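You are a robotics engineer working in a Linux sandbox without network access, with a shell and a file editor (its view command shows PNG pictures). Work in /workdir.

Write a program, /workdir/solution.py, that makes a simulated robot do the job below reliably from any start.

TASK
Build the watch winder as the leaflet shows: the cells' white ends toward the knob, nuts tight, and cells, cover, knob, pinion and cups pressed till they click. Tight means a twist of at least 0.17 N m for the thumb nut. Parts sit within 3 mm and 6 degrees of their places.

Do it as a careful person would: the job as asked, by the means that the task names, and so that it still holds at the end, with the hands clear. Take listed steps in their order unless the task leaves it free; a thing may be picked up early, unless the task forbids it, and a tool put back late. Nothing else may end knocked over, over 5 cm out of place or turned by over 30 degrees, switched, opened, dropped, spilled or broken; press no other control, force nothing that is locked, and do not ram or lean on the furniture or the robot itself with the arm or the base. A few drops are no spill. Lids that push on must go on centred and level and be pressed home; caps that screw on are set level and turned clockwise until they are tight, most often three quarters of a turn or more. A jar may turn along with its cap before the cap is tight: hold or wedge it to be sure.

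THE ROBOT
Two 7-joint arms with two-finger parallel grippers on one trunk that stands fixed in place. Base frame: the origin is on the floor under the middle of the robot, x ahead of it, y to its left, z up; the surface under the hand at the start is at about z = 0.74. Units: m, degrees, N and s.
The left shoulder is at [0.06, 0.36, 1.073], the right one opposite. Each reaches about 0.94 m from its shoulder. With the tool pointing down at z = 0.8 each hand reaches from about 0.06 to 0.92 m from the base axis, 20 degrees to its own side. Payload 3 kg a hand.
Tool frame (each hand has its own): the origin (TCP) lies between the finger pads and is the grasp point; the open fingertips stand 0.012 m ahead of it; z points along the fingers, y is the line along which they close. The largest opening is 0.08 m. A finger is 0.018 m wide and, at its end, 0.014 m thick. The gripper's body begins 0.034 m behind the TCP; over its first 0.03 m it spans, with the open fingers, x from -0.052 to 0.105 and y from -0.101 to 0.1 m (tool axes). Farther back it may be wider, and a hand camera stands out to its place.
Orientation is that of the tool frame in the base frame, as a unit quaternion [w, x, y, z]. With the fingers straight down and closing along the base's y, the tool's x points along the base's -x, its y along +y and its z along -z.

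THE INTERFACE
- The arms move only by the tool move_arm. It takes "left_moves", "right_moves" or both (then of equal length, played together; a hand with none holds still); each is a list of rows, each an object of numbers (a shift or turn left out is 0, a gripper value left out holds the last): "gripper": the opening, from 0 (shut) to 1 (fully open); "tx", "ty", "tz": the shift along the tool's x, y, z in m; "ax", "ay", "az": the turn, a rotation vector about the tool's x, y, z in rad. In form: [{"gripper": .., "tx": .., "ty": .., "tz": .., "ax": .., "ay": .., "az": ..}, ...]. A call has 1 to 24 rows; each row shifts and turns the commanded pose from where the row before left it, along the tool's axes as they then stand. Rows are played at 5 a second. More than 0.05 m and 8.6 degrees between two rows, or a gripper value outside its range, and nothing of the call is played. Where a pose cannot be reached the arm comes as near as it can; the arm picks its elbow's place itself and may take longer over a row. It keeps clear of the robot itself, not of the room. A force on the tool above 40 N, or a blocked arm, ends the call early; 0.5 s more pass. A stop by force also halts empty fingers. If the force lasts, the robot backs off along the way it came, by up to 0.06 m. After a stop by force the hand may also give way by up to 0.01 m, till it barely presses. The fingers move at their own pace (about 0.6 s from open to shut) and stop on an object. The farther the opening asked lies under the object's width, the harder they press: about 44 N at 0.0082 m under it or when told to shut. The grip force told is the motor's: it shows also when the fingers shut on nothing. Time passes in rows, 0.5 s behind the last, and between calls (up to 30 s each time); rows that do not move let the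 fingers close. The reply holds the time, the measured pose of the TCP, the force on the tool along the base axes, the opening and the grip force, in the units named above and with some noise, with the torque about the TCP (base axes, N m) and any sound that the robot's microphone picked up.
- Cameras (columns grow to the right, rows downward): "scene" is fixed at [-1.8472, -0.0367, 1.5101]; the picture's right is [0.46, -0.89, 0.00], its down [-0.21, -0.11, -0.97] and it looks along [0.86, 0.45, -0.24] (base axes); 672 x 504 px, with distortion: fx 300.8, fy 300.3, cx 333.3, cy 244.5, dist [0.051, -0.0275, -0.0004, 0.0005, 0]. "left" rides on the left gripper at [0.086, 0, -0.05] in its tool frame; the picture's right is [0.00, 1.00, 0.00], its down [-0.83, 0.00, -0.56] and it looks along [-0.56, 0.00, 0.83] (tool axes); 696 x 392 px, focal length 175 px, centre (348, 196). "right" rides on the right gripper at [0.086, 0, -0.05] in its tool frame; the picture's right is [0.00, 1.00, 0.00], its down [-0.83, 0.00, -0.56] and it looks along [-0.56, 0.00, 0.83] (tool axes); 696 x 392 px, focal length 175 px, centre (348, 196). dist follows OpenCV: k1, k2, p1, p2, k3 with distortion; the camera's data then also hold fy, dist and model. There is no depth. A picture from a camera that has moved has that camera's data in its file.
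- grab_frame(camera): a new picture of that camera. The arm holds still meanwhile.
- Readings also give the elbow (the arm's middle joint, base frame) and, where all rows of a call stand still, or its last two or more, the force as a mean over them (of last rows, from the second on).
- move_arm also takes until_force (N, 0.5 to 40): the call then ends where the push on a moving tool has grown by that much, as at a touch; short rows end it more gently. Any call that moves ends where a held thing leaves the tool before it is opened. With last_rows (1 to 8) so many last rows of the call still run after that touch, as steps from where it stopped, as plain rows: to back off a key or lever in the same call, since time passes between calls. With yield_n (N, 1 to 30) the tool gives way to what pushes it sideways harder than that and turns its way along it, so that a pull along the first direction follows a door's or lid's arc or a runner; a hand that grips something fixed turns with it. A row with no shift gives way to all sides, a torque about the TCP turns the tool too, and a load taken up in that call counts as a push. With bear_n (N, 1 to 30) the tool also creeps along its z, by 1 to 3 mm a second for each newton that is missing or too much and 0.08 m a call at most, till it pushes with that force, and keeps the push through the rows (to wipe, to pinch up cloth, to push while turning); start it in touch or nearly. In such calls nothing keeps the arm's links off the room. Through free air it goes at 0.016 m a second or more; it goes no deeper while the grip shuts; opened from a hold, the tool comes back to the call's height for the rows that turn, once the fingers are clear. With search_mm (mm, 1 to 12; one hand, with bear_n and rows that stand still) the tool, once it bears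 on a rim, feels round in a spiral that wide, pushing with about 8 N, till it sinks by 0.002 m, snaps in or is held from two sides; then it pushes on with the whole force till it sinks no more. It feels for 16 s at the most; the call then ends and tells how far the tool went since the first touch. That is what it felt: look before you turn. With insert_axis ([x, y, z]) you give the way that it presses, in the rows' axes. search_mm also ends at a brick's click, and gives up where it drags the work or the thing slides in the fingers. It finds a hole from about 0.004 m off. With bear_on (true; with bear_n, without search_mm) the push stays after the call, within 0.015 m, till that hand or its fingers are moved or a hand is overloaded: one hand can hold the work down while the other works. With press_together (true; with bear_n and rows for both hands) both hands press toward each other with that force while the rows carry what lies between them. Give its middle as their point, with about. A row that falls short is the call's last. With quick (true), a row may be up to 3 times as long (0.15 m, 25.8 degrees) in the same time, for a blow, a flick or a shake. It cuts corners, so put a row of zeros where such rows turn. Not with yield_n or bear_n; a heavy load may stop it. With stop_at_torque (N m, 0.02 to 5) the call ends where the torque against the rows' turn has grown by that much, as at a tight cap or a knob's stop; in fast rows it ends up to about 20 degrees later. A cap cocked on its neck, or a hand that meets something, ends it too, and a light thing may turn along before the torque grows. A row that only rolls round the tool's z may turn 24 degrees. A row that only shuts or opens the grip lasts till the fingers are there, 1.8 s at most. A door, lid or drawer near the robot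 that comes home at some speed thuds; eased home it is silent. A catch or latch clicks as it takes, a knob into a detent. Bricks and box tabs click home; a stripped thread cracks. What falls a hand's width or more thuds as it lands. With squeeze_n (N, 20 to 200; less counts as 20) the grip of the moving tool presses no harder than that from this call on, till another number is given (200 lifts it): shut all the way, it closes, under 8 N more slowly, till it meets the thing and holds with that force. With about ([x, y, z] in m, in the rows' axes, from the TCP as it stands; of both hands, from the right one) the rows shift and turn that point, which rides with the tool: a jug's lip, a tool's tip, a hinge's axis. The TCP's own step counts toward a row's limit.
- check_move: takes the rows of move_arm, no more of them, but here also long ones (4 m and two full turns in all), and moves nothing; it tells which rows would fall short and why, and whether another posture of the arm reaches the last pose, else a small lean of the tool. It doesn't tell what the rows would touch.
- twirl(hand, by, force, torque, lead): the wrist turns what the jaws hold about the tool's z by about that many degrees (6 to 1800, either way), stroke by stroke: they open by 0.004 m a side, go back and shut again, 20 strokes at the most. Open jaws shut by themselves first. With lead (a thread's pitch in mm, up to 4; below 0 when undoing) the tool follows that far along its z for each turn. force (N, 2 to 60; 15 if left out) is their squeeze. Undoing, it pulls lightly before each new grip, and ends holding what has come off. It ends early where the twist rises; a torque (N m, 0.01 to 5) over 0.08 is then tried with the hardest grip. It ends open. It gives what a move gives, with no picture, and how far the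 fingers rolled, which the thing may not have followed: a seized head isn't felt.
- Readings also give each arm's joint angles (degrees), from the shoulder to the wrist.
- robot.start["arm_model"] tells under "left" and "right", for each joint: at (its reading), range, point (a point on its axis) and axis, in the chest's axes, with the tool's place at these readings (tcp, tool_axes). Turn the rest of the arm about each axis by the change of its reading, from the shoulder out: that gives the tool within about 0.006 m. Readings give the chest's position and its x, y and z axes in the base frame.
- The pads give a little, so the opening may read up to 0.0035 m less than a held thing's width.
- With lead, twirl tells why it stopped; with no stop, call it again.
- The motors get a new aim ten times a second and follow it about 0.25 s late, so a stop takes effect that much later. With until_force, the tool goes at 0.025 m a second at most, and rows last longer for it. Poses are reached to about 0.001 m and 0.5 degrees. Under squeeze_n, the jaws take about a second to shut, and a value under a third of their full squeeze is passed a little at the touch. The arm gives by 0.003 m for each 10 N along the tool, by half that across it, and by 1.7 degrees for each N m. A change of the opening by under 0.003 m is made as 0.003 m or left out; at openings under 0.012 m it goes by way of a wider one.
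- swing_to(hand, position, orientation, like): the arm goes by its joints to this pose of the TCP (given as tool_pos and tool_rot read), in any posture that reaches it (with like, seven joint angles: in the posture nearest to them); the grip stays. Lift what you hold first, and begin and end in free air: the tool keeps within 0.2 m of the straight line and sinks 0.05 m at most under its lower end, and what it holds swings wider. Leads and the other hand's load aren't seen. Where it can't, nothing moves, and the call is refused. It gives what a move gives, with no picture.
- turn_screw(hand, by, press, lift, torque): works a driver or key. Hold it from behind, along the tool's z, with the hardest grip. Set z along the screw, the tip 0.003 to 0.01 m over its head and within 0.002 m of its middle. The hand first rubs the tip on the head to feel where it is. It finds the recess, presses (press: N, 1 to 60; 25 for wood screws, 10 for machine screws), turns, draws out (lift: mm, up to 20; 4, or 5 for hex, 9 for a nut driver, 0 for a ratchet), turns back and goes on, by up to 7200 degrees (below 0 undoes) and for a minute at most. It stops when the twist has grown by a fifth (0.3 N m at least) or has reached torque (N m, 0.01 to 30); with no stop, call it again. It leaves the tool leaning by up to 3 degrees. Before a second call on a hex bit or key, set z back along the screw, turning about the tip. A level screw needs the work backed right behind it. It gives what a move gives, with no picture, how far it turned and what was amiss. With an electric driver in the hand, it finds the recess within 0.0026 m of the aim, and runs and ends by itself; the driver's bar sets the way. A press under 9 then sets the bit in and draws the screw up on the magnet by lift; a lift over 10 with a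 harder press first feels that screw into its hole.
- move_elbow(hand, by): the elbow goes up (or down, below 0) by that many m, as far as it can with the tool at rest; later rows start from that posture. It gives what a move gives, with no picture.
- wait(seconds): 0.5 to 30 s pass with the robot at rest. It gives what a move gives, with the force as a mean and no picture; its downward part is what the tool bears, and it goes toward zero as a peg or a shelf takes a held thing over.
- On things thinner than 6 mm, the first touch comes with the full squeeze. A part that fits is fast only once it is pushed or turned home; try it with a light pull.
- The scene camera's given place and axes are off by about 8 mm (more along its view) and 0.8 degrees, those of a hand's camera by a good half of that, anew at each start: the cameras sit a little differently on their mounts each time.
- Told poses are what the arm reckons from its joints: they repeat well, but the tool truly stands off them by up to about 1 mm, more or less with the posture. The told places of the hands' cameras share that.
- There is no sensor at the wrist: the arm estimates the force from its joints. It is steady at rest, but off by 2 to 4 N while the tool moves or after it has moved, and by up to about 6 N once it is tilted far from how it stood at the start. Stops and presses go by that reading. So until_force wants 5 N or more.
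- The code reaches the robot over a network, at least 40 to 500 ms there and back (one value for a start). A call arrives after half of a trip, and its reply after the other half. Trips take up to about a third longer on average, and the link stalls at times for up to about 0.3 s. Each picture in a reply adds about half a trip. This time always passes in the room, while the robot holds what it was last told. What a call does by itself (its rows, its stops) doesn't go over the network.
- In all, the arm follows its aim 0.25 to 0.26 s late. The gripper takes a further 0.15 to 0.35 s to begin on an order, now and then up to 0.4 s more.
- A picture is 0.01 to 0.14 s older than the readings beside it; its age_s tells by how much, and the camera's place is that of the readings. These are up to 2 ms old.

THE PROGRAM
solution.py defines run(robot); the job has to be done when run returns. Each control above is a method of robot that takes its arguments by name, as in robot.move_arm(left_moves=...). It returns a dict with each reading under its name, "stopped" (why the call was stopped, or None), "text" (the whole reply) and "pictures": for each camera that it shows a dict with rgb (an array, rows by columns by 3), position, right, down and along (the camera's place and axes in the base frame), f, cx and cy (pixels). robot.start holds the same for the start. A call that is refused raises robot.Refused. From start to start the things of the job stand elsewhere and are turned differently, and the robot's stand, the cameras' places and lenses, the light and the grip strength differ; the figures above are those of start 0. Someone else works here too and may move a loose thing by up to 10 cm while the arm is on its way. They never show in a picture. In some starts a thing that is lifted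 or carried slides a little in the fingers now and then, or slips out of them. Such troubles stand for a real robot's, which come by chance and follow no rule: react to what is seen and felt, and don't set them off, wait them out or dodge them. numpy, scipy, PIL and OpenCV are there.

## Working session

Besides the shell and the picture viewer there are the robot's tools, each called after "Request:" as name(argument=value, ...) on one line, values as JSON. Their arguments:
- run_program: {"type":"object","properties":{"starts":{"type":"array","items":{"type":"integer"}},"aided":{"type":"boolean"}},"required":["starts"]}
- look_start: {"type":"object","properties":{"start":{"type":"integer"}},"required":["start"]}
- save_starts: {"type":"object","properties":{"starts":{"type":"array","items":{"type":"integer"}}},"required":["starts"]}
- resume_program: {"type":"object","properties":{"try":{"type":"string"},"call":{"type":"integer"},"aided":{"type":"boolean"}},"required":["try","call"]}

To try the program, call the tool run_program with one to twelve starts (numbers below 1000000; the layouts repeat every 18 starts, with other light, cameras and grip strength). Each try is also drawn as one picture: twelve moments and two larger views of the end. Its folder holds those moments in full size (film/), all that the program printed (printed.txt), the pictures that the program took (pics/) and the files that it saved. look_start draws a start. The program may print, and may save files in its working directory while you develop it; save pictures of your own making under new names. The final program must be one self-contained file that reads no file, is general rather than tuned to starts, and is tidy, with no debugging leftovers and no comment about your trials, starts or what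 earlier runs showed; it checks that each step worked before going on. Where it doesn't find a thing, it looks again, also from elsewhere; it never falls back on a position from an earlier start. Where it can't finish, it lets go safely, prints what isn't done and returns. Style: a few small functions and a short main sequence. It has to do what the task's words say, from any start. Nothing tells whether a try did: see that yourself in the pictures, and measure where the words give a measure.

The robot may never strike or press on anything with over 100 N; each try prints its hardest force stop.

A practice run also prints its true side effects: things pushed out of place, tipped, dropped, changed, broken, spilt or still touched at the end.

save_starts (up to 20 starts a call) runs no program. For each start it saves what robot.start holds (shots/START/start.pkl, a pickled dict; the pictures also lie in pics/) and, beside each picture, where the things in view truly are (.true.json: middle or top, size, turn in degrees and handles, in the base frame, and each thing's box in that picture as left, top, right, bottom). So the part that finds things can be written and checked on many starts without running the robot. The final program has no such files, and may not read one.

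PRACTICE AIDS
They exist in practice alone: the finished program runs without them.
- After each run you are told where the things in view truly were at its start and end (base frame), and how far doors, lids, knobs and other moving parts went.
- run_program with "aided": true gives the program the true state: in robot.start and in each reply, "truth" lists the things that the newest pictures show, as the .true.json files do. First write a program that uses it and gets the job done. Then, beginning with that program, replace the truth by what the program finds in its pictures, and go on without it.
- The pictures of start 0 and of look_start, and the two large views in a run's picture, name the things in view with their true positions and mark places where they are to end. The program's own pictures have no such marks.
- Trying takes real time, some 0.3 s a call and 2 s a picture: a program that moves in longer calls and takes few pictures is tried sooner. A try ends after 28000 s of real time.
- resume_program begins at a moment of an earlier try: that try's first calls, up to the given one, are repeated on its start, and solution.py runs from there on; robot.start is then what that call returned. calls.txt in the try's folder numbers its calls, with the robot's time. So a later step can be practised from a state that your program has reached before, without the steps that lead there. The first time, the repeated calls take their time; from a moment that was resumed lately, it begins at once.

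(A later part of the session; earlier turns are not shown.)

```bash
cd /workdir; cat src/e_bench.py
```

```text
# ---------------------------------------------------------------- the bench and the ways over it

TRAVEL = TABLE + 0.15
BEYOND_DOUBT = 70  # evidence that chance does not give in three close views


class Bench:
    """The arms and what is known of the table and the things on it."""

    def __init__(self, robot):
        self.arms = [Arm(robot, "left", 1), Arm(robot, "right", -1)]
        self.table = self.leaflet = self.base = self.last_grasp = None
        self.rests, self.loose, self.done, self.lost, self.shunned, self.failed = [], [], [], [], [], []
        self.surveys, self.stocked = 0, False

    def seated(self):
        return [Thing(seat.kind, seat.on(self.base.pose)) for seat in self.done]

    def top(self):
        """How high what has been built stands."""
        return max(thing.place[2] + thing.kind.height for thing in (self.base, *self.seated()))

    def things(self, but=None):
        return [thing for thing in (self.leaflet, self.base, *self.rests, *self.seated(), *self.loose)
                if thing and thing is not but]

    def without(self, *things):
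        """The bench as it would be with these loose things gone."""
        cleared = copy(self)
        cleared.loose = [thing for thing in self.loose if thing not in things]
        return cleared

    def parts(self, kind):
        return [thing for thing in self.loose if thing.kind.upright is kind]

    def missing(self, kind):
        return sum(seat.kind is kind for seat in SEATS[len(self.done):]) - len(self.parts(kind))

    def claimed(self, but=None):
        """The things that leave no room for another one."""
        return [thing for thing in self.things(but) if thing.kind is not BRIDGE_REST]

    def goal(self, grasp, seat):
        """The tool's pose when a grasped part lies in its seat."""
        return seat.on(self.base.pose) @ grasp.offset

    def loads(self):
        return [Thing(arm.grasp.thing.kind, arm.grasp.load.pose, 2 * MM) for arm in self.arms if arm.grasp]

    def chart(self, views, *bounds):
        return Chart(views, self.table, [self.leaflet, *self.loads()], *bounds)

    def allows(self, arm, tool, opening=0.08, but=None, limit=1.0, margin=3 * MM):
        """Whether the arm reaches the pose with its hand clear of the table and of all things but one."""
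        hand = [Thing(kind, tool) for kind in (hand_shape(round(opening / MM)), HOUSING)]
        fingers, housing = (carry(tool, piece.kind.corners)[:, 2].min() - TABLE for piece in hand)
        return (arm.strain(tool).max() < limit and fingers > -1 * MM and housing > 2.5 * MM
                and not any(piece.touches(thing, margin) for piece in hand for thing in self.things(but)))

    def wrist_room(self, arm, tool):
        """About how far the wrist, which a leaning hand brings low, stays from the table and the things on it."""
        wrist = arm.wrist(tool)
        return min(cKDTree(wrist).query(cloud_of(self.things()))[0].min(), wrist[:, 2].min() - TABLE) - WRIST_RADIUS

    def over(self, arm, tool):
        """The pose raised for crossing the table. A load goes low, lest it fall far, and rises near the base."""
        if not arm.grasp:
            return at_height(tool, max(tool[2, 3], TRAVEL))
        load = carry(np.linalg.inv(arm.grasp.offset), arm.grasp.thing.kind.cloud)
        points = carry(tool, np.vstack([load, HOUSING.cloud]))
        beyond = np.linalg.norm((points - self.base.place)[:, :2], axis=1) - BASE.size
        floor = np.interp(beyond, (0, 0.06), (self.top() + 0.016, TABLE + 0.05))
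        return raised(tool, max(0, (floor - points[:, 2]).max()))

    def ways(self, arm, target):
        """Ways over the table, best first: straight, round a cup that a load could drop into, or by the middle."""
        def nearness(*tools):
            return max([0, *(0.06 - apart(tool, cup.pose) for tool in tools for cup in cups)])

        start = at_height(arm.tool, TABLE) if arm.grasp else arm.tool
        cups = self.parts(CUP) if arm.grasp and not arm.grasp.thing.kind.long else []
        worst = max(arm.path([start, target]), key=nearness)
        swerves = [pose((*aside, 0)) @ worst for width in (0.08, 0.16, 0.24) for aside in -circle(width)
                   if nearness(worst)]
        detours = [[], *([tool] for tool in swerves if self.table.holds(tool[:3, 3], -0.08)),
                   [pose((0.55 - tool[0, 3], 0, 0)) @ tool for tool in (start, target)]]
        ways = [arm.path([start, *detour, target]) for detour in detours]
        return sorted(ways, key=lambda way: nearness(*way)) + ways[-1:]

    def travel(self, arm, target, opening=None):
        """Takes the hand up, across and down to the target, with the other arm out of the way."""
        for other in self.arms:
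            if other is not arm and target is not arm.parking and apart(other.tool, other.parking) > 0.02:
                self.travel(other, other.parking)
        if arm.stuck or arm.askew and not arm.grasp:
            arm.straighten()
        arm.go(self.over(arm, arm.tool))
        for way in self.ways(arm, target):
            way = [self.over(arm, tool) for tool in way]
            if all(self.allows(arm, tool, limit=1.03) for tool in way[:-1]):
                break
        if not arm.follow(way, 0.022 if arm.grasp else 0.048, opening):
            raise Trouble(f"the {arm.name} arm met something on its way")
        arm.go(way[-1])
        if target[2, 3] < way[-1][2, 3] - 5 * MM:
            arm.sink(target)
        arm.go(target)

    def park(self):
        for arm in self.arms:
            self.travel(arm, arm.parking)


# ---------------------------------------------------------------- looking round

def look_from(bench, arm, tools):
    views = []
    for tool in tools:
        if bench.allows(arm, tool, margin=15 * MM):
            bench.travel(arm, bench.over(arm, tool), opening=0.08)
            if tool[2, 3] < TRAVEL:
                arm.move(tool, step=5 * MM, until_force=8)
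            views.append(arm.look())
    return views


def sweep(bench, arm, rows):
    """Views of the arm's half of the table, leaning back for its near edge; from other places in each survey."""
    shift = (0, 0.05, -0.04)[bench.surveys % 3]
    return look_from(bench, arm, [hand_pose((x, (y + shift) * arm.side, TABLE + 0.19), 0, (0, 15 * (x < 0.5), 0))
                                  for k, x in enumerate(rows) for y in (0.42, 0.14)[::(-1) ** k]])


def calibrate(bench, arm, marks):
    """Fits the camera's mount to views of large things from several sides."""
    outward = np.append((bench.base.place - arm.shoulder)[:2], 0)
    stretch, outward = min(np.linalg.norm(outward), 0.74), unit(outward)
    yaw, lean = arm.easy_yaw(bench.base.place) + 45 * arm.side, 20 * np.cross((0, 0, 1), outward)
    plans = [[at_height(hand_pose(arm.shoulder + outward * (stretch - back - more), yaw + turn, lean * leaned), TRAVEL)
              for more, turn, leaned in ((0, -90, 0), (0, 0, 0), (0, 90, 0), (0.08, 0, 0), (0.05, 0, 1))]
             for back in np.arange(0, 0.3, 0.02)]
    plan = max(plans, key=lambda tools: sum(bench.allows(arm, tool, margin=15 * MM) for tool in tools))
    views = look_from(bench, arm, plan)
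    if len(views) < 3:
        raise Trouble(f"the {arm.name} camera gets too few views of the base")
    for reaches in ((16, 12, 8), (10, 6, 4), (8, 5, 3), (5, 3, 2, 1.5)):
        agreement = refine(marks, views, (5, 5, 0, 0, 0, 3), marks, reaches, mount_play=(5, 5, 5, 1, 1, 1))
    if agreement < 0.4:
        arm.mount = np.eye(4)
        raise Trouble(f"the {arm.name} camera's pictures do not agree")


def locate_base(bench, views):
    """Measures the base anew, and searches the same views for it if it seems to have been moved; returns by how much.

    A held bridge hides nearly all of the base but its cover and knob.
    """
    shape = COVERED_BASE if any(load.kind is BRIDGE for load in bench.loads()) else BASE_IN_DETAIL
    trials, blockers = [Thing(shape, bench.base.pose)], [*bench.seated(), *bench.loose, *bench.loads()]
    ratings = [measure(trials[0], views, blockers, (8, 4, 2, 1.5))]
    if ratings[0] < 0.5:
        for found in bench.chart(views).find(BASE, [bench.leaflet], 1, least=0.08):
            trials.append(Thing(shape, found.pose @ pose(yaw=180 * (found.pose[:3, 0] @ bench.base.pose[:3, 0] < 0))))
            ratings.append(measure(trials[1], views, bench.loads()) - 0.05)
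    if max(ratings) < 0.35:
        raise Trouble("the base is not where it was")
    before, bench.base.pose = bench.base.pose, trials[np.argmax(ratings)].pose
    return apart(before, bench.base.pose)


def guess(bench, views, kind, *bounds):
    """Ratings and fits of a kind wherever the views show no known thing, the best first."""
    known = bench.claimed() if kind is BRIDGE else bench.things()
    fits = Chart(views, bench.table, known, *bounds).guesses(kind, known) if views else []
    return sorted(fits, key=lambda fit: -fit[0])


def guess_any_pose(bench, views, thing):
    """Ratings and fits of a part that may lie on or against other things near its supposed place."""
    kind, known = thing.kind.upright, bench.things()
    chart = Chart(views, None, (), thing.place[:2] - 0.07, thing.place[:2] + 0.07)
    for trial in tumble(chart, kind.postures[-1] if kind is MOTOR else kind, known):
        refine([trial], views, (3, 3, 3, 8, 8, 5), known, (4, 3, 2, 1.5))
        if rests_among(trial, known):
            yield evidence_in_clutter(trial, views, known), in_posture(trial)


def around(thing, reach):
    return thing.place[:2] - thing.kind.size - reach, thing.place[:2] + thing.kind.size + reach


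def look_round(bench, thing):
    """Close views of a thing from three sides."""
    arm = min(bench.arms, key=lambda arm: arm.strain(hand_pose(thing.place, arm.easy_yaw(thing.place))).max())
    inward, views = unit((arm.shoulder - thing.place) * (1, 1, 0)), []
    at_base = apart(thing.pose, bench.base.pose) < BASE.size
    lowest = bench.top() + thing.kind.upright.height + 0.026 if at_base else TABLE + 0.07
    for turn in np.array((-100, 0, 100)) + 20 * (bench.surveys % 3 - 1):
        tools = [at_height(hand_pose(thing.place + inward * back, arm.easy_yaw(thing.place) + turn), lowest + rise)
                 for rise in (0, 0.04, 0.08) for back in (0, 0.04, 0.08, 0.12)]
        views += look_from(bench, arm, [tool for tool in tools if bench.allows(arm, tool, margin=15 * MM)][:1])
    return views


def inspect(bench, places):
    """Looks closely for a part at up to four of the places, till it is seen beyond doubt, and notes how it lies."""
    tried, fits = [], [(0, None)]
    for thing in places:
        if len(tried) == 4 or max(fit[0] for fit in fits) >= BEYOND_DOUBT:
            break
        if all(apart(thing.pose, other.pose) > 0.04 for other in tried):
            tried.append(thing)
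            views = look_round(bench, thing)
            bench.loose = [other for other in bench.loose if other is not thing]
            fits += guess(bench, views, thing.kind.upright, *around(thing, 0.045))
            if views and max(fit[0] for fit in fits) < BEYOND_DOUBT:
                fits += guess_any_pose(bench, views, thing)
    bench.loose += filter(None, [max(fits, key=lambda fit: fit[0])[1]])


def recover(bench, views, kind):
    """Seeks a missing part where such a one was last handled, and then where the views make it likeliest."""
    bench.lost += [arm.handled for arm in bench.arms if arm.handled and arm.handled not in bench.loose + bench.lost]
    places = [thing for thing in bench.lost[::-1] if thing.kind.upright is kind]
    inspect(bench, places[:2] + [part for _, part in guess(bench, views, kind)])


def take_stock(bench, views, kinds):
    """Finds the table, the leaflet, the base, the bridge, the rests and the parts of the given kinds afresh."""
    bench.table, bench.leaflet = Chart(views, high=(1.2, 0.64)).table()
    chart = bench.chart(views)
    found = chart.find(BASE, [bench.leaflet], 1, least=0.08)
    if not found:
        raise Trouble("the base is not to be seen")
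    bench.base, bench.loose = found[0], chart.find(BRIDGE, [bench.leaflet, *found], 1)
    turn_to_front(bench.base, views)
    bench.rests = chart.find(CELL_REST, [bench.leaflet, bench.base, *bench.loose], 1)
    for kind in filter(bench.missing, kinds):
        bench.loose += chart.find(kind, bench.claimed(), bench.missing(kind))
    bench.rests += [Thing(BRIDGE_REST, at_height(bridge.pose, TABLE)) for bridge in bench.parts(BRIDGE)]


def update_stock(bench, views):
    chart = bench.chart(views)
    locate_base(bench, views)
    bench.rests = [rest for rest in bench.rests if rest.kind is BRIDGE_REST]
    for thing in bench.loose + bench.rests:
        track(bench, thing, chart.nearest(thing))
    bench.rests += chart.find(CELL_REST, [bench.leaflet, bench.base, *bench.rests], 1)


def survey(bench):
    """Looks over the whole table: the near half first, which tells where the leaflet stands."""
    bench.surveys += 1
    views = [view for arm in bench.arms for view in sweep(bench, arm, (0.4, 0.58))]
    if not bench.stocked:
        bench.table, bench.leaflet = Chart(views, high=(1.2, 0.64)).table()
    views += [view for arm in bench.arms[::-1] for view in sweep(bench, arm, (0.71, 0.82))]
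    if bench.stocked:
        update_stock(bench, views)
    else:
        take_stock(bench, views, (CUP, LARGE_GEAR))
        for arm in bench.arms:
            calibrate(bench, arm, [bench.base, *bench.loose])
        take_stock(bench, views, PARTS)
        bench.stocked = True
    for kind in PARTS:
        for _ in range(bench.missing(kind)):
            recover(bench, views, kind)


def track(bench, thing, views):
    """Measures a loose thing anew unless it is hidden, and searches round its place if it seems to have been moved."""
    others, trial = [*bench.things(but=thing), *bench.loads()], Thing(thing.kind, thing.pose)
    if sum(len(outline(thing, view, others)[0]) for view in views) < 25:
        return
    agreement = measure(trial, views, others)
    if agreement < 0.5:
        for found in bench.chart(views, *around(thing, 0.125)).find(thing.kind, bench.claimed(but=thing), 1):
            if measure(found, views, others) > agreement + 0.1:
                trial, agreement = found, 1
    if agreement > 0.3:
        unturned = pose(trial.place, turn=thing.pose[:3, :3])
        thing.pose = unturned if thing.kind.round and not thing.perched else trial.pose


def update_around(bench, view, place):
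    for thing in bench.loose:
        if np.linalg.norm(thing.place - place) < 0.14 and view.frames(view.project(thing.place), 10):
            track(bench, thing, [view])
```

```bash
cd /workdir; cat src/f_plans.py
```

```text
# ---------------------------------------------------------------- choosing grasps and places

LEANS = (-35, 52)  # as far as the hand can lean either way with the fingertips at the table
DRAGGED = (box(224, 110, 0, 40), box(20, 40, 0, 40, 0, -57))


@dataclass(eq=False)
class Grasp:
    """An arm's hold on a thing: the tool's pose in the thing's frame and the width between the pads."""

    arm: Arm
    thing: Thing
    offset: np.ndarray
    width: float
    sag: float = 9 * MM  # how far the thing may have slid down in the fingers

    @property
    def tool(self):
        return self.thing.pose @ self.offset

    @property
    def load(self):
        return Thing(self.thing.kind, self.arm.tool @ np.linalg.inv(self.offset))


def effort(arm, tool):
    return (arm.strain(tool) ** 4).sum() + 5 * abs(tool[2, 1]) + 0.3 * (apart(arm.tool, arm.parking) < 0.02)


def leaned(place, yaw, lean, aside=0):
    """A tool moved along its x and leaned about its closing axis, raised so that the fingers' corners come no lower."""
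    turn = np.radians(lean)
    lift = (12 * np.cos(turn) + 9 * abs(np.sin(turn)) - 12) * MM
    return raised(hand_pose(np.array(place) * MM, yaw) @ twist((aside * MM, 0, 0, 0, turn, 0)), lift)


def has_room(bench, grasp, margin, limit=1.0):
    """Whether the hand reaches a grasp with the wrist clear, and its fingers meet nothing else as they close."""
    return (bench.allows(grasp.arm, grasp.tool, grasp.width + 10 * MM, grasp.thing, limit, margin)
            and bench.allows(grasp.arm, grasp.tool, grasp.width, grasp.thing, limit, 0)
            and bench.wrist_room(grasp.arm, grasp.tool) > 3 * margin)


def usable(bench, thing, holds, margin=3 * MM):
    """The grasps by these offsets and widths that are in reach, have room and have not failed before, easiest first."""
    choices = [Grasp(arm, thing, *hold) for hold in holds for arm in bench.arms]
    for grasp in sorted(choices, key=lambda grasp: effort(grasp.arm, grasp.tool)):
        if (grasp.width < 0.065 and not any(alike(grasp.tool, tool, 0.4) for tool in bench.failed)
                and has_room(bench, grasp, margin) and not Thing(HOUSING, grasp.tool).touches(thing, 3 * MM)):
            yield grasp


def grasps(bench, thing, aside=0, lean=0):
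    """The usual grasps of a thing, square to its sides."""
    kind = thing.kind
    offsets = [leaned((0, 0, kind.grip), yaw, lean, aside) for yaw in range(0, 360, 15 if kind.round else 90)]
    return usable(bench, thing, [(offset, kind.width(offset[:3, 1])) for offset in offsets])


def pinch(kind, offset, slack=0.6 * MM):
    """The offset centred between the sides that the pads would meet, and their distance, if they give a sound hold."""
    points = carry(np.linalg.inv(offset), kind.wires)
    inside = 9 * MM - abs(points[:, ::2] - (0, 3 * MM)).max(1)
    met, points = points[inside > -1 * MM, 1], points[inside > 2.5 * MM]
    if len(points):
        first, second = (points[abs(points[:, 1] - side) < slack, ::2] for side in (met.min(), met.max()))
        if (np.linalg.norm(first[:, None] - second, axis=2) < 0.12 * np.ptp(met)).any() and np.ptp(met) > 8 * MM:
            return [(offset @ pose((0, (met.min() + met.max()) / 2, 0)), np.ptp(met))]
    return []


def pinches(bench, thing, utmost=1.0):
    """Any grasps that lift a thing: the usual ones at growing leans, then random ones with ever less hold and room."""
    kind, chance = thing.kind, np.random.default_rng(bench.surveys)
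    for lean in (0, 10, -10, 20, -20, 30, -30, 42, -42, 52, -52):
        yield from (grasp for grasp in grasps(bench, thing, 0, lean) if pinch(kind, grasp.offset))
    anchor = np.linalg.inv(thing.pose) @ levelled(thing.pose @ pose((0, 0, kind.grip * MM)))
    for daring in np.sqrt(np.arange(0.02, utmost ** 2, 5e-5)):
        ranges = 180, 52, daring * (6 + kind.size / 3 / MM), daring * 14, daring * 0.25
        yaw, lean, aside, rise, roll = chance.uniform(-1, 1, 5) * ranges
        offset = anchor @ leaned((0, 0, abs(rise)), yaw, lean, aside) @ twist((0, 0, 0, roll, 0, 0))
        for grasp in usable(bench, thing, pinch(kind, offset, (0.6 + 2 * daring ** 4) * MM), (2 - 2 * daring) * MM):
            hands = [Thing(hand_shape(round(grasp.width / MM) + gap), grasp.tool) for gap in (3, 10)]
            if not any(hand.touches(thing, 0) for hand in hands):
                yield grasp


def seatings(bench, grasp, seat):
    """The turns of a grasped part at which the arm reaches its seat with the fingers across the base, easiest first."""
    home, across = seat.on(bench.base.pose), bench.base.pose[:3, 1]
    tools = {turn: home @ pose(yaw=turn) @ grasp.offset for turn in range(0, 360, seat.kind.period or 15)}
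    return sorted((effort(grasp.arm, tool), turn) for turn, tool in tools.items()
                  if grasp.arm.strain(tool).max() < 1 and (seat.kind in WATCHES or abs(tool[:3, 1] @ across) > 0.999))


def direct_grasp(bench, parts, seat):
    """The easiest upright grasp that takes one of the parts to the seat, if there is one."""
    rated = [(effort(grasp.arm, grasp.tool) + cost, grasp)
             for part in parts if not (part.kind.tilt or part.perched)
             for grasp in grasps(bench, part) for cost, _ in seatings(bench, grasp, seat)[:1]]
    return min(rated, key=lambda pair: pair[0])[1] if rated else None


def turning_grasps(bench, thing):
    """The grasps that lean toward a toppled thing's top, the widest turns first."""
    kind = thing.kind
    aside = max(3, kind.corners[:, 1].max() / MM - 26)
    leans = LEANS if kind.round or kind.long else (*LEANS, -20, 37)
    return [grasp for lean in leans for grasp in grasps(bench, thing, -aside * np.sign(lean), lean)
            if kind.round or grasp.offset[1, 2] > 0.1 or kind.period == 180 and grasp.offset[1, 2] < -0.1]


def leads_on(bench, thing, seat):
    """Whether a grasp takes the thing a step further: toward upright, or to its seat."""
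    return bool(turning_grasps(bench, thing) if thing.kind.tilt else direct_grasp(bench, [thing], seat))


def first_to_move(bench, thing, utmost):
    """The thing itself if a hand gets at it, else a neighbour that keeps the hands from it, else nothing."""
    nearest = sorted(bench.loose, key=lambda other: apart(other.pose, thing.pose))[:4]
    if any(pinches(bench.without(*nearest), thing, utmost)):
        for k, other in enumerate(nearest):
            if any(pinches(bench.without(*nearest[:k + 1]), thing, utmost)):
                return other
    return None


def free_spots(bench, thing, others):
    """Places on the table with room for the thing and the fingers, the nearest first."""
    spots = np.array(list(itertools.product(np.arange(0.3, 0.85, 0.015), np.arange(-0.55, 0.55, 0.015), [TABLE])))
    spots = spots[bench.table.holds(spots + (0, 0, 0.01), -thing.kind.size - 0.03)]
    room = cKDTree(cloud_of(others)[:, :2]).query(spots[:, :2])[0]
    for other in others:
        room[other.kind.solids[0].holds(carry(np.linalg.inv(other.pose), spots), 5 * MM)] = 0
    shortfall = np.maximum(thing.kind.corners[:, 1].max() + 0.045 - room, 0)
    order = np.argsort(np.linalg.norm(spots - thing.place, axis=1) + 30 * shortfall)
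    return spots[order[shortfall[order] < 0.03]]


def stopover(bench, grasp, seat=None, keep_clear=(), hand=None):
    """A pose on the table from which a thing can go on to its seat; it gets there level, or with the hand as given."""
    arm, kind, cleared = grasp.arm, grasp.thing.kind, bench.without(grasp.thing)
    tipped = np.eye(4) if hand is None else hand @ np.linalg.inv(grasp.offset)
    tipped = raised(tipped, max(0, -carry(tipped, kind.corners)[:, 2].min()))
    others = [*cleared.things(), *bench.shunned, *keep_clear]
    takers = [other for other in bench.arms if not seat or reaches_over(other, seat.on(bench.base.pose)[:3, 3])]
    for spot in free_spots(bench, grasp.thing, others):
        if any(reaches_over(other, spot, 0.9) for other in takers):
            places = [pose(spot, yaw) @ tipped for yaw in range(0, 360, 30)]
            for place in sorted(places, key=lambda place: effort(arm, place @ grasp.offset))[:8]:
                moved = settled(kind, place)
                if (cleared.allows(arm, place @ grasp.offset, grasp.width + 10 * MM, limit=0.95, margin=8 * MM)
                        and cleared.wrist_room(arm, place @ grasp.offset) > 0.045
                        and not any(moved.touches(other, 15 * MM) for other in others)
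                        and (not (seat or moved.kind.tall) or leads_on(cleared, moved, seat))):
                    return place
    return None


def fingertips_on(bench, thing):
    """Touches of the fingertips on a thing's top: set apart on a long one, shut on any other."""
    kind, level = thing.kind, np.linalg.inv(thing.pose) @ levelled(thing.pose)
    top = kind.corners[kind.corners[:, 2] > kind.height - MM].mean(0) / MM + (0, 0, 12)
    return [Grasp(arm, thing, level @ leaned(top, yaw + kind.tilt / 2 * kind.long, lean, aside), 0.052 * kind.long)
            for lean in (0, 20, -20, 35, -35) for aside in (0, 5, -5) for arm in bench.arms
            for yaw in range(90, 450, 180 if kind.long else 30)]


def slide_route(bench, thing, gain):
    """A touch on a thing's top, and the ends of the straight slide that wins it the most room and at least the gain."""
    kind, level, others = thing.kind, levelled(thing.pose), bench.things(but=thing)
    room = cKDTree(cloud_of(others)[:, :2])
    touches = [touch for touch in fingertips_on(bench, thing)
               if bench.allows(touch.arm, touch.tool, touch.width, thing, margin=MM)]
    ways = np.insert(circle(2), 2, 0, 1)[slice(6, None, 12) if kind.tilt % 180 else slice(None)]
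    best = room.query(thing.place[:2])[0] + gain, None, None
    for turn, way in itertools.product((0, 6, -6) if kind.long else (0,), ways):
        free, steps = touches, []
        for length in np.arange(0.015, 0.3, 0.015):
            steps.append(level @ pose(yaw=turn) @ pose(way * length) @ np.linalg.inv(level))
            moved = Thing(kind, steps[-1] @ thing.pose)
            free = [touch for touch in free
                    if bench.allows(touch.arm, steps[-1] @ touch.tool, touch.width, thing, margin=MM)]
            if (not (free and bench.table.holds(moved.place + (0, 0, 0.01), -0.05))
                    or any(moved.touches(other, -1.5 * MM) for other in others)):
                break
            won = min(room.query(moved.place[:2])[0], 0.11 if kind.long else 0.06)
            rating = won - 0.04 * length - 3 * MM * bool(turn)
            if length > 0.02 and rating > best[0]:
                best = rating, free[0], (steps[0], steps[-1])
    return best[1:]


def turnover(bench, grasp):
    """A pose on the table at which the hand leans as far as it can the other way, and so stands its thing up."""
    return stopover(bench, grasp, hand=leaned((0, 0, 15), 0, LEANS[int(grasp.offset[2, 0] < 0)]))


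def landing(bench, grasp, seat=None, keep_clear=()):
    """A stopover; a thing that the hand cannot turn level is set down as it was taken up."""
    place = stopover(bench, grasp, seat, keep_clear)
    if place is None and grasp.thing.perched:
        return stopover(bench, grasp, None, keep_clear, pose((0, 0, 15 * MM), turn=grasp.tool[:3, :3]))
    return place


def reaches_over(arm, point, limit=0.99):
    return arm.strain(hand_pose(point + (0, 0, 0.02), arm.easy_yaw(point))).max() < limit


def workable(bench, base, spare=0.0):
    """Whether a base in this pose leaves an upright hand room and reach at each seat and at the bridge."""
    places = np.array([seat.on(base)[:3, 3] for seat in SEATS])
    feet = carry(np.linalg.inv(bench.leaflet.pose), places) * (1, 1, 0)
    hands = [thing.pose @ leaned((0, 0, BRIDGE.grip), 0, 0) for thing in bench.loose if thing.kind is BRIDGE]
    return (not LEAFLET.solids[0].holds(feet, 0.077 + spare).any()
            and all(any(reaches_over(arm, place, 0.98 - spare / 0.24) for arm in bench.arms) for place in places)
            and not any(Thing(piece, hand).touches(Thing(BASE, base), 5 * MM + spare / 2)
                        for hand in hands for piece in (HOUSING, hand_shape(42))))


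def base_route(bench):
    """Poses along which to slide the base to a workable place, and the loose things that lie in that way."""
    start, others = np.array([*bench.base.place[:2], yaw_of(bench.base.pose)]), bench.things(but=bench.base)
    points = cloud_of(others)
    owners = np.repeat(np.arange(len(others)), [len(other.kind.cloud) for other in others])
    near = (np.linalg.norm(points - bench.base.place, axis=1) < 0.35) & (points[:, 2] < TABLE + 0.04)
    points, owners, best = points[near], owners[near], (np.inf, None, None)
    for change in itertools.product(np.arange(-0.15, 0.01, 0.01), np.arange(-0.1, 0.11, 0.02), range(-90, 91, 10)):
        cost = np.linalg.norm(np.multiply(change, (1, 1, 0.0015)))
        if cost < best[0]:
            route = [pose((x, y, TABLE), yaw) for x, y, yaw in np.linspace(start, start + change, 9)[1:]]
            swept = np.any([solid.holds(carry(np.linalg.inv(step), points), 8 * MM)
                            for step in route for solid in DRAGGED], 0)
            in_way = [others[owner] for owner in set(owners[swept])]
            cost += sum(0.1 if thing in bench.loose and thing.kind is not BRIDGE else np.inf for thing in in_way)
            if cost < best[0] and workable(bench, route[-1], spare=0.012):
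                best = cost, route, in_way
    if not best[1]:
        raise Trouble("there is no room to draw the base within reach")
    return best[1:]


def base_grasp(bench, route):
    """A grasp of the base, by the motor's pocket and the front edge, that can follow the route."""
    for lean, yaw, arm in itertools.product((0, 3, -3, 6, -6), (0, 180), bench.arms):
        offset = leaned((0, -23.5, BASE.grip + 6 - 12), yaw, lean) @ pose((0, 0, -6 * MM))
        if all(bench.allows(arm, step @ offset, 0.071, but=bench.base) for step in (bench.base.pose, *route)):
            return Grasp(arm, bench.base, offset, 0.0625)
    raise Trouble("no hand gets hold of the base")
```

```bash
cd /workdir; cat src/g_steps.py; cat dev/sm.sh
```

```text
# ---------------------------------------------------------------- taking and setting down

def approach(bench, grasp):
    """Looks at a thing twice on the way down to it; tells whether it lies as the grasp was chosen for."""
    arm, thing, chosen, views = grasp.arm, grasp.thing, grasp.tool, []
    for height in (TRAVEL, chosen[2, 3] + 55 * MM):
        bench.travel(arm, at_height(grasp.tool, height), opening=grasp.width + 10 * MM)
        views.append(arm.look())
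        update_around(bench, views[-1], thing.place)
        if not alike(chosen, grasp.tool):
            return False
    if measure(thing, views[-1:], bench.things(but=thing)) < 0.3:
        bench.loose.remove(thing)
        raise Trouble(f"the {thing.kind.name} is not where it was")
    if thing.kind in WATCHES and not turn_to_crown(thing, views):
        turn_to_crown(thing, views + look_round(bench, thing), lead=0)
        bench.travel(arm, views[-1].tool, opening=grasp.width + 10 * MM)
    return alike(chosen, grasp.tool) and has_room(bench, grasp, 0, 1.03)


def pick(bench, grasp):
    """Takes a thing up; tells whether it was there to be taken in that grasp."""
    arm, thing = grasp.arm, grasp.thing
    for other in bench.arms:
        other.handled = thing if other is arm else None
    if not approach(bench, grasp):
        return False
    bench.loose.remove(thing)
    bench.failed.append(grasp.tool)
    arm.sink(raised(grasp.tool, 35 * MM), grasp.tool)
    arm.settle(grasp.tool)
    arm.grip(0, squeeze=20)
    if not max(grasp.width - 8.5 * MM, 6.5 * MM) < arm.opening < grasp.width + 2.5 * MM:
        arm.let_go()
        raise Trouble(f"the fingers did not close on the {thing.kind.name}")
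    bench.failed.pop()
    held = np.linalg.inv(grasp.offset)
    held[[0, 2], 3] = carry(np.linalg.inv(arm.tool), thing.place)[[0, 2]]
    grasp.offset, arm.grasp = np.linalg.inv(held), grasp
    arm.lift(0.02)
    check_hold(grasp, arm.look())
    return True


def set_down(bench, grasp, place):
    arm, thing, goal = grasp.arm, grasp.thing, place @ grasp.offset
    bench.travel(arm, bench.over(arm, goal))
    update_around(bench, arm.look(), place[:3, 3])
    if any(Thing(thing.kind, place).touches(other, 5 * MM) for other in bench.things()):
        raise Trouble(f"the place for the {thing.kind.name} is taken")
    arm.move(raised(goal, -0.5 * MM), step=2.5 * MM, until_force=6)
    if arm.tool[2, 3] > goal[2, 3] + grasp.sag:
        grasp.sag = arm.tool[2, 3] - goal[2, 3] + 3 * MM
        bench.shunned.append(Thing(thing.kind, place))
        raise Trouble(f"the {thing.kind.name} met something on its way down")
    arm.let_go()
    arm.handled = settled(thing.kind, place)
    bench.loose.append(arm.handled)


def relocate(bench, grasp, place):
    """Takes a thing up and sets it down elsewhere; one that lay awry is then looked at, unless it stands on end."""
    if pick(bench, grasp):
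        set_down(bench, grasp, place)
        if (grasp.thing.kind.tilt or grasp.thing.perched) and not grasp.arm.handled.kind.tall:
            inspect(bench, [grasp.arm.handled])


def slide(bench, touch, steps):
    """Draws a thing into the open with the fingertips pressed on its top."""
    arm, thing = touch.arm, touch.thing
    if approach(bench, touch):
        bench.loose.remove(thing)
        arm.grip(touch.width)
        arm.press(touch.tool)
        arm.follow([step @ arm.tool for step in steps], step=4 * MM, bear_n=14)
        arm.lift()
        inspect(bench, [Thing(thing.kind, steps[-1] @ thing.pose), thing])


def shift(bench, thing, seat=None, keep_clear=()):
    """Moves a thing to a free place; if no hand gets at it, what is in the way goes first, or it is slid out."""
    for utmost, gain in ((0.5, np.inf if thing.perched else 0.01), (1, -np.inf)):
        first = first_to_move(bench, thing, utmost)
        for grasp in itertools.islice(pinches(bench, first, utmost), 4 * bool(first)):
            purpose = (seat, keep_clear) if first is thing else (None, [first, *keep_clear])
            place = landing(bench, grasp, *purpose)
            if place is not None:
                return relocate(bench, grasp, place)
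        touch, steps = slide_route(bench, thing, gain)
        if touch:
            return slide(bench, touch, steps)
    bench.loose.remove(thing)
    raise Trouble(f"no hand can bring the {thing.kind.name} nearer")


def stand_up(bench, thing, seat):
    """Turns a toppled thing back by about a right angle."""
    for grasp in turning_grasps(bench, thing):
        place = turnover(bench, grasp)
        if place is not None:
            return relocate(bench, grasp, place)
    return shift(bench, thing, seat)


def take(bench, seat):
    """Takes up a part in a grasp that brings it to its seat, by way of other places if need be."""
    for _ in range(12):
        parts = bench.parts(seat.kind)
        if not parts:
            raise Trouble(f"the {seat.kind.name} is not to be seen")
        part = min(parts, key=lambda part: apart(part.pose, seat.on(bench.base.pose)) - part.perched)
        grasp = not part.perched and direct_grasp(bench, parts, seat)
        if not grasp:
            (stand_up if part.kind.tilt and not part.perched else shift)(bench, part, seat)
        elif pick(bench, grasp):
            return grasp
    raise Trouble(f"the {seat.kind.name} could not be taken up")


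def drag_base(bench, route):
    """Slides the base along the route by its motor pocket and its front edge."""
    grasp = base_grasp(bench, route)
    arm = grasp.arm
    for height in (TRAVEL, TABLE + 0.07):
        bench.travel(arm, at_height(grasp.tool, height), opening=grasp.width + 8.5 * MM)
        if locate_base(bench, [arm.look()]) > 10 * MM:
            return
    arm.settle(raised(grasp.tool, 35 * MM))
    if arm.press(raised(grasp.tool, 4 * MM)) > 0 and arm.wiggle(grasp.tool) > 4 * MM:
        raise Trouble("the finger did not find the motor's pocket")
    arm.move(at_height(arm.tool, grasp.tool[2, 3]))
    arm.grip(0)
    for step in route:
        if not arm.move(step @ grasp.offset, step=8 * MM):
            break
    bench.base.pose = at_height(levelled(grasp.load.pose), TABLE)
    arm.let_go()
    bench.travel(arm, at_height(arm.tool, TRAVEL))
    locate_base(bench, [arm.look()])


def bring_base_in_reach(bench):
    for _ in range(8):
        if workable(bench, bench.base.pose):
            return
        route, in_way = base_route(bench)
        if in_way:
            shift(bench, in_way[0], keep_clear=[Thing(BASE, step) for step in route])
        else:
            drag_base(bench, route)
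    raise Trouble("the base is still out of reach")


# ---------------------------------------------------------------- fitting

def aim(bench, grasp, seat):
    """Brings a held part down over its seat, measuring the base on the way."""
    arm = grasp.arm
    for _ in range(3):
        turns = seatings(bench, grasp, seat)
        if not turns:
            break
        grasp.offset, bench.last_grasp, arm.clicked = pose(yaw=turns[0][1]) @ grasp.offset, grasp, False
        bench.travel(arm, bench.over(arm, bench.goal(grasp, seat)))
        if locate_base(bench, [arm.look()]) < 6 * MM:
            arm.sink(raised(bench.goal(grasp, seat), (seat.guide + 12) * MM))
            view = arm.look()
            if check_hold(grasp, view) < 0.15:
                raise Trouble(f"the {seat.kind.name} sits askew in the fingers")
            if locate_base(bench, [view]) < 6 * MM:
                return
    raise Trouble(f"the {seat.kind.name} does not get to its seat")


def check_hold(grasp, view):
    """Makes up for a part having slid down in the fingers, or a watch having turned; returns how well it is seen."""
    load = grasp.load
    slides = [(0, 0, -sunk) for sunk in np.arange(4, (load.kind.height - grasp.offset[2, 3]) / MM + 11, 4)]
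    agreement = best_fit(load, [view], (), (4, 2, 1.5), (0.4, 0.4, 4, 0, 0, 0), slides)
    sunk = grasp.load.place[2] - load.place[2]
    if sunk > 1.5 * MM:
        grasp.offset = raised(grasp.offset, sunk)
    if load.kind in WATCHES and turn_to_crown(load, [view]):
        grasp.offset = pose(yaw=yaw_of(grasp.load.pose) - yaw_of(load.pose)) @ grasp.offset
    return agreement


def insert(arm, seat, goal):
    """Feels a held part onto its guide and pushes it down; a nut is left on top of its thread."""
    hung = (seat.stop + 3) * MM
    for search in (3, 4, 5):
        arm.settle(raised(goal, (seat.guide + 3) * MM))
        height = arm.press(goal)
        if height > hung:
            height = arm.wiggle(goal, search)
        if height < hung:
            break
    else:
        raise Trouble(f"the {seat.kind.name} does not go in")
    if seat.kind is not NUT and (seat.click or height > 1.5 * MM) and not arm.clicked:
        arm.grip(0)
        arm.press(at_height(arm.tool, goal[2, 3]), 12 if seat.kind.shiny else 24)


def press_home(arm, seat, goal):
    """Presses a part with the shut fingertips till it clicks."""
    top = at_height(goal, TABLE + (seat.place[2] + seat.click + 12) * MM)
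    arm.grip(0)
    arm.settle(raised(top, 12 * MM))
    for force in (6, 26, 33):
        if arm.press(top, force) > (seat.stop + 2) * MM or arm.clicked:
            break
    arm.lift()
    if not arm.clicked:
        raise Trouble(f"the {seat.kind.name} does not click")


def screw_down(arm, goal):
    """Spins a nut down in strokes over the wrist's whole range, and tightens it by the twist."""
    roll, rows = 23.9, 11
    start = hand_pose(goal[:3, 3] + (0, 0, 1.5 * MM), arm.easy_yaw(goal[:3, 3]) + roll * rows / 2)
    arm.grasp = None
    for _ in range(8):
        arm.grip(0.03)
        arm.play([{"az": -np.radians(roll)}] * max(1, round((roll * rows / 2 - arm.wrist_turn(arm.tool)) / roll)))
        arm.move(start)
        arm.settle(start)
        arm.play([{"gripper": 0}] + [{"az": np.radians(roll), "tz": roll / 360 * MM}] * rows, squeeze_n=25)
    arm.grip(0.03)
    arm.play([{"az": -np.radians(roll)}] * 5)
    stops = 0
    for _ in range(5):
        arm.settle(hand_pose(start[:3, 3], arm.easy_yaw(goal[:3, 3])))
        arm.call(arm.robot.twirl, hand=arm.name, by=720, force=60, torque=0.25, lead=1)
        stops += "torque asked" in arm.text
        if stops == 2:
            return
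    raise Trouble("the thumb nut does not come tight")


def seen_in_seat(bench, arm, seat):
    """The part that the arm's camera sees in or just over a seat, if there is one."""
    views = [arm.look()]
    locate_base(bench, views)
    part = Thing(seat.kind, raised(seat.on(bench.base.pose), seat.stop / 3 * MM))
    agreement = refine([part], views, (1, 1, 3, 0, 0, 0), [bench.base, *bench.seated()], (5, 3, 2, 1.5))
    if seat.kind in WATCHES:
        turn_to_crown(part, views)
    return part if agreement > 0.3 else None


def confirm(bench, arm, seat):
    """Looks whether a part that has been let go lies in its seat; one that stands high or turned is loose again."""
    part = seen_in_seat(bench, arm, seat)
    if not part:
        raise Trouble(f"the {seat.kind.name} is not in its seat")
    error = np.linalg.inv(seat.on(bench.base.pose)) @ part.pose
    if error[2, 3] > 3.5 * MM or abs(yaw_of(error)) > 5.5:
        bench.loose.append(part)
        raise Trouble(f"the {seat.kind.name} does not sit right")


def left_in_seat(bench, seat):
    """Whether an earlier attempt has left a missing part in its seat; the hand stays over it."""
    grasp = bench.last_grasp
    if not (grasp and bench.missing(seat.kind)):
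        return False
    bench.travel(grasp.arm, raised(bench.goal(grasp, seat), (seat.stop + 40) * MM), opening=grasp.width + 10 * MM)
    return bool(seen_in_seat(bench, grasp.arm, seat)) or grasp.arm.clicked


def fit(bench, seat):
    """Takes a part, puts it in its seat and makes it fast."""
    if not left_in_seat(bench, seat):
        grasp = take(bench, seat)
        aim(bench, grasp, seat)
        insert(grasp.arm, seat, bench.goal(grasp, seat))
    arm, goal = bench.last_grasp.arm, bench.goal(bench.last_grasp, seat)
    if seat.kind is NUT:
        screw_down(arm, goal)
    arm.let_go()
    if not seat.click:
        confirm(bench, arm, seat)
    elif not arm.clicked:
        press_home(arm, seat, goal)
    bench.done.append(seat)
    bench.last_grasp = None


# ---------------------------------------------------------------- the job

def free_hands(bench):
    """Sets down whatever a hand still holds."""
    for arm in bench.arms:
        if arm.grasp:
            place = landing(bench, arm.grasp)
            if place is None:
                raise Trouble(f"there is no room to set the {arm.grasp.thing.kind.name} down")
            arm.lift()
            set_down(bench, arm.grasp, place)
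            inspect(bench, [arm.handled])


def persist(bench, step, *arguments, attempts=10):
    """Runs a step with free hands; if it fails, again after a new look round."""
    for attempt in range(attempts):
        try:
            free_hands(bench)
            if attempt or not bench.surveys:
                survey(bench)
            return step(bench, *arguments)
        except (Trouble, ValueError, IndexError, cv2.error) as trouble:
            print(f"Attempt {attempt + 1}: {trouble}.")
    raise Trouble("the attempts are used up")


def run(robot):
    bench = Bench(robot)
    try:
        persist(bench, bring_base_in_reach)
        for seat in SEATS:
            persist(bench, fit, seat)
        print("The watch winder is built.")
    except Trouble as trouble:
        print(f"Stopped: {trouble}. Not fitted: {', '.join(seat.kind.name for seat in SEATS[len(bench.done):])}.")
    try:
        persist(bench, Bench.park, attempts=3)
    except Trouble:
        print("The arms are not parked.")
#!/bin/bash
# sm.sh RUNNO : troubles and key events of each start of a run
for d in /workdir/runs/$1_*; do echo "== $(basename $d) $(grep '^FIT' $d/log.txt | tail -1)"; grep -E '^FIT|^  !|passed its limit|left the tool|thud|crack|^ drag' $d/log.txt | awk '/^FIT/{f=$2" "$3;next}{print "  ["f"] "$0}' | sed -E 's/ j \[[^]]*\]//; s/stops so far[^|]*\|//; s/\(the readings.*//' | cut -c1-${2:-210}; done
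```

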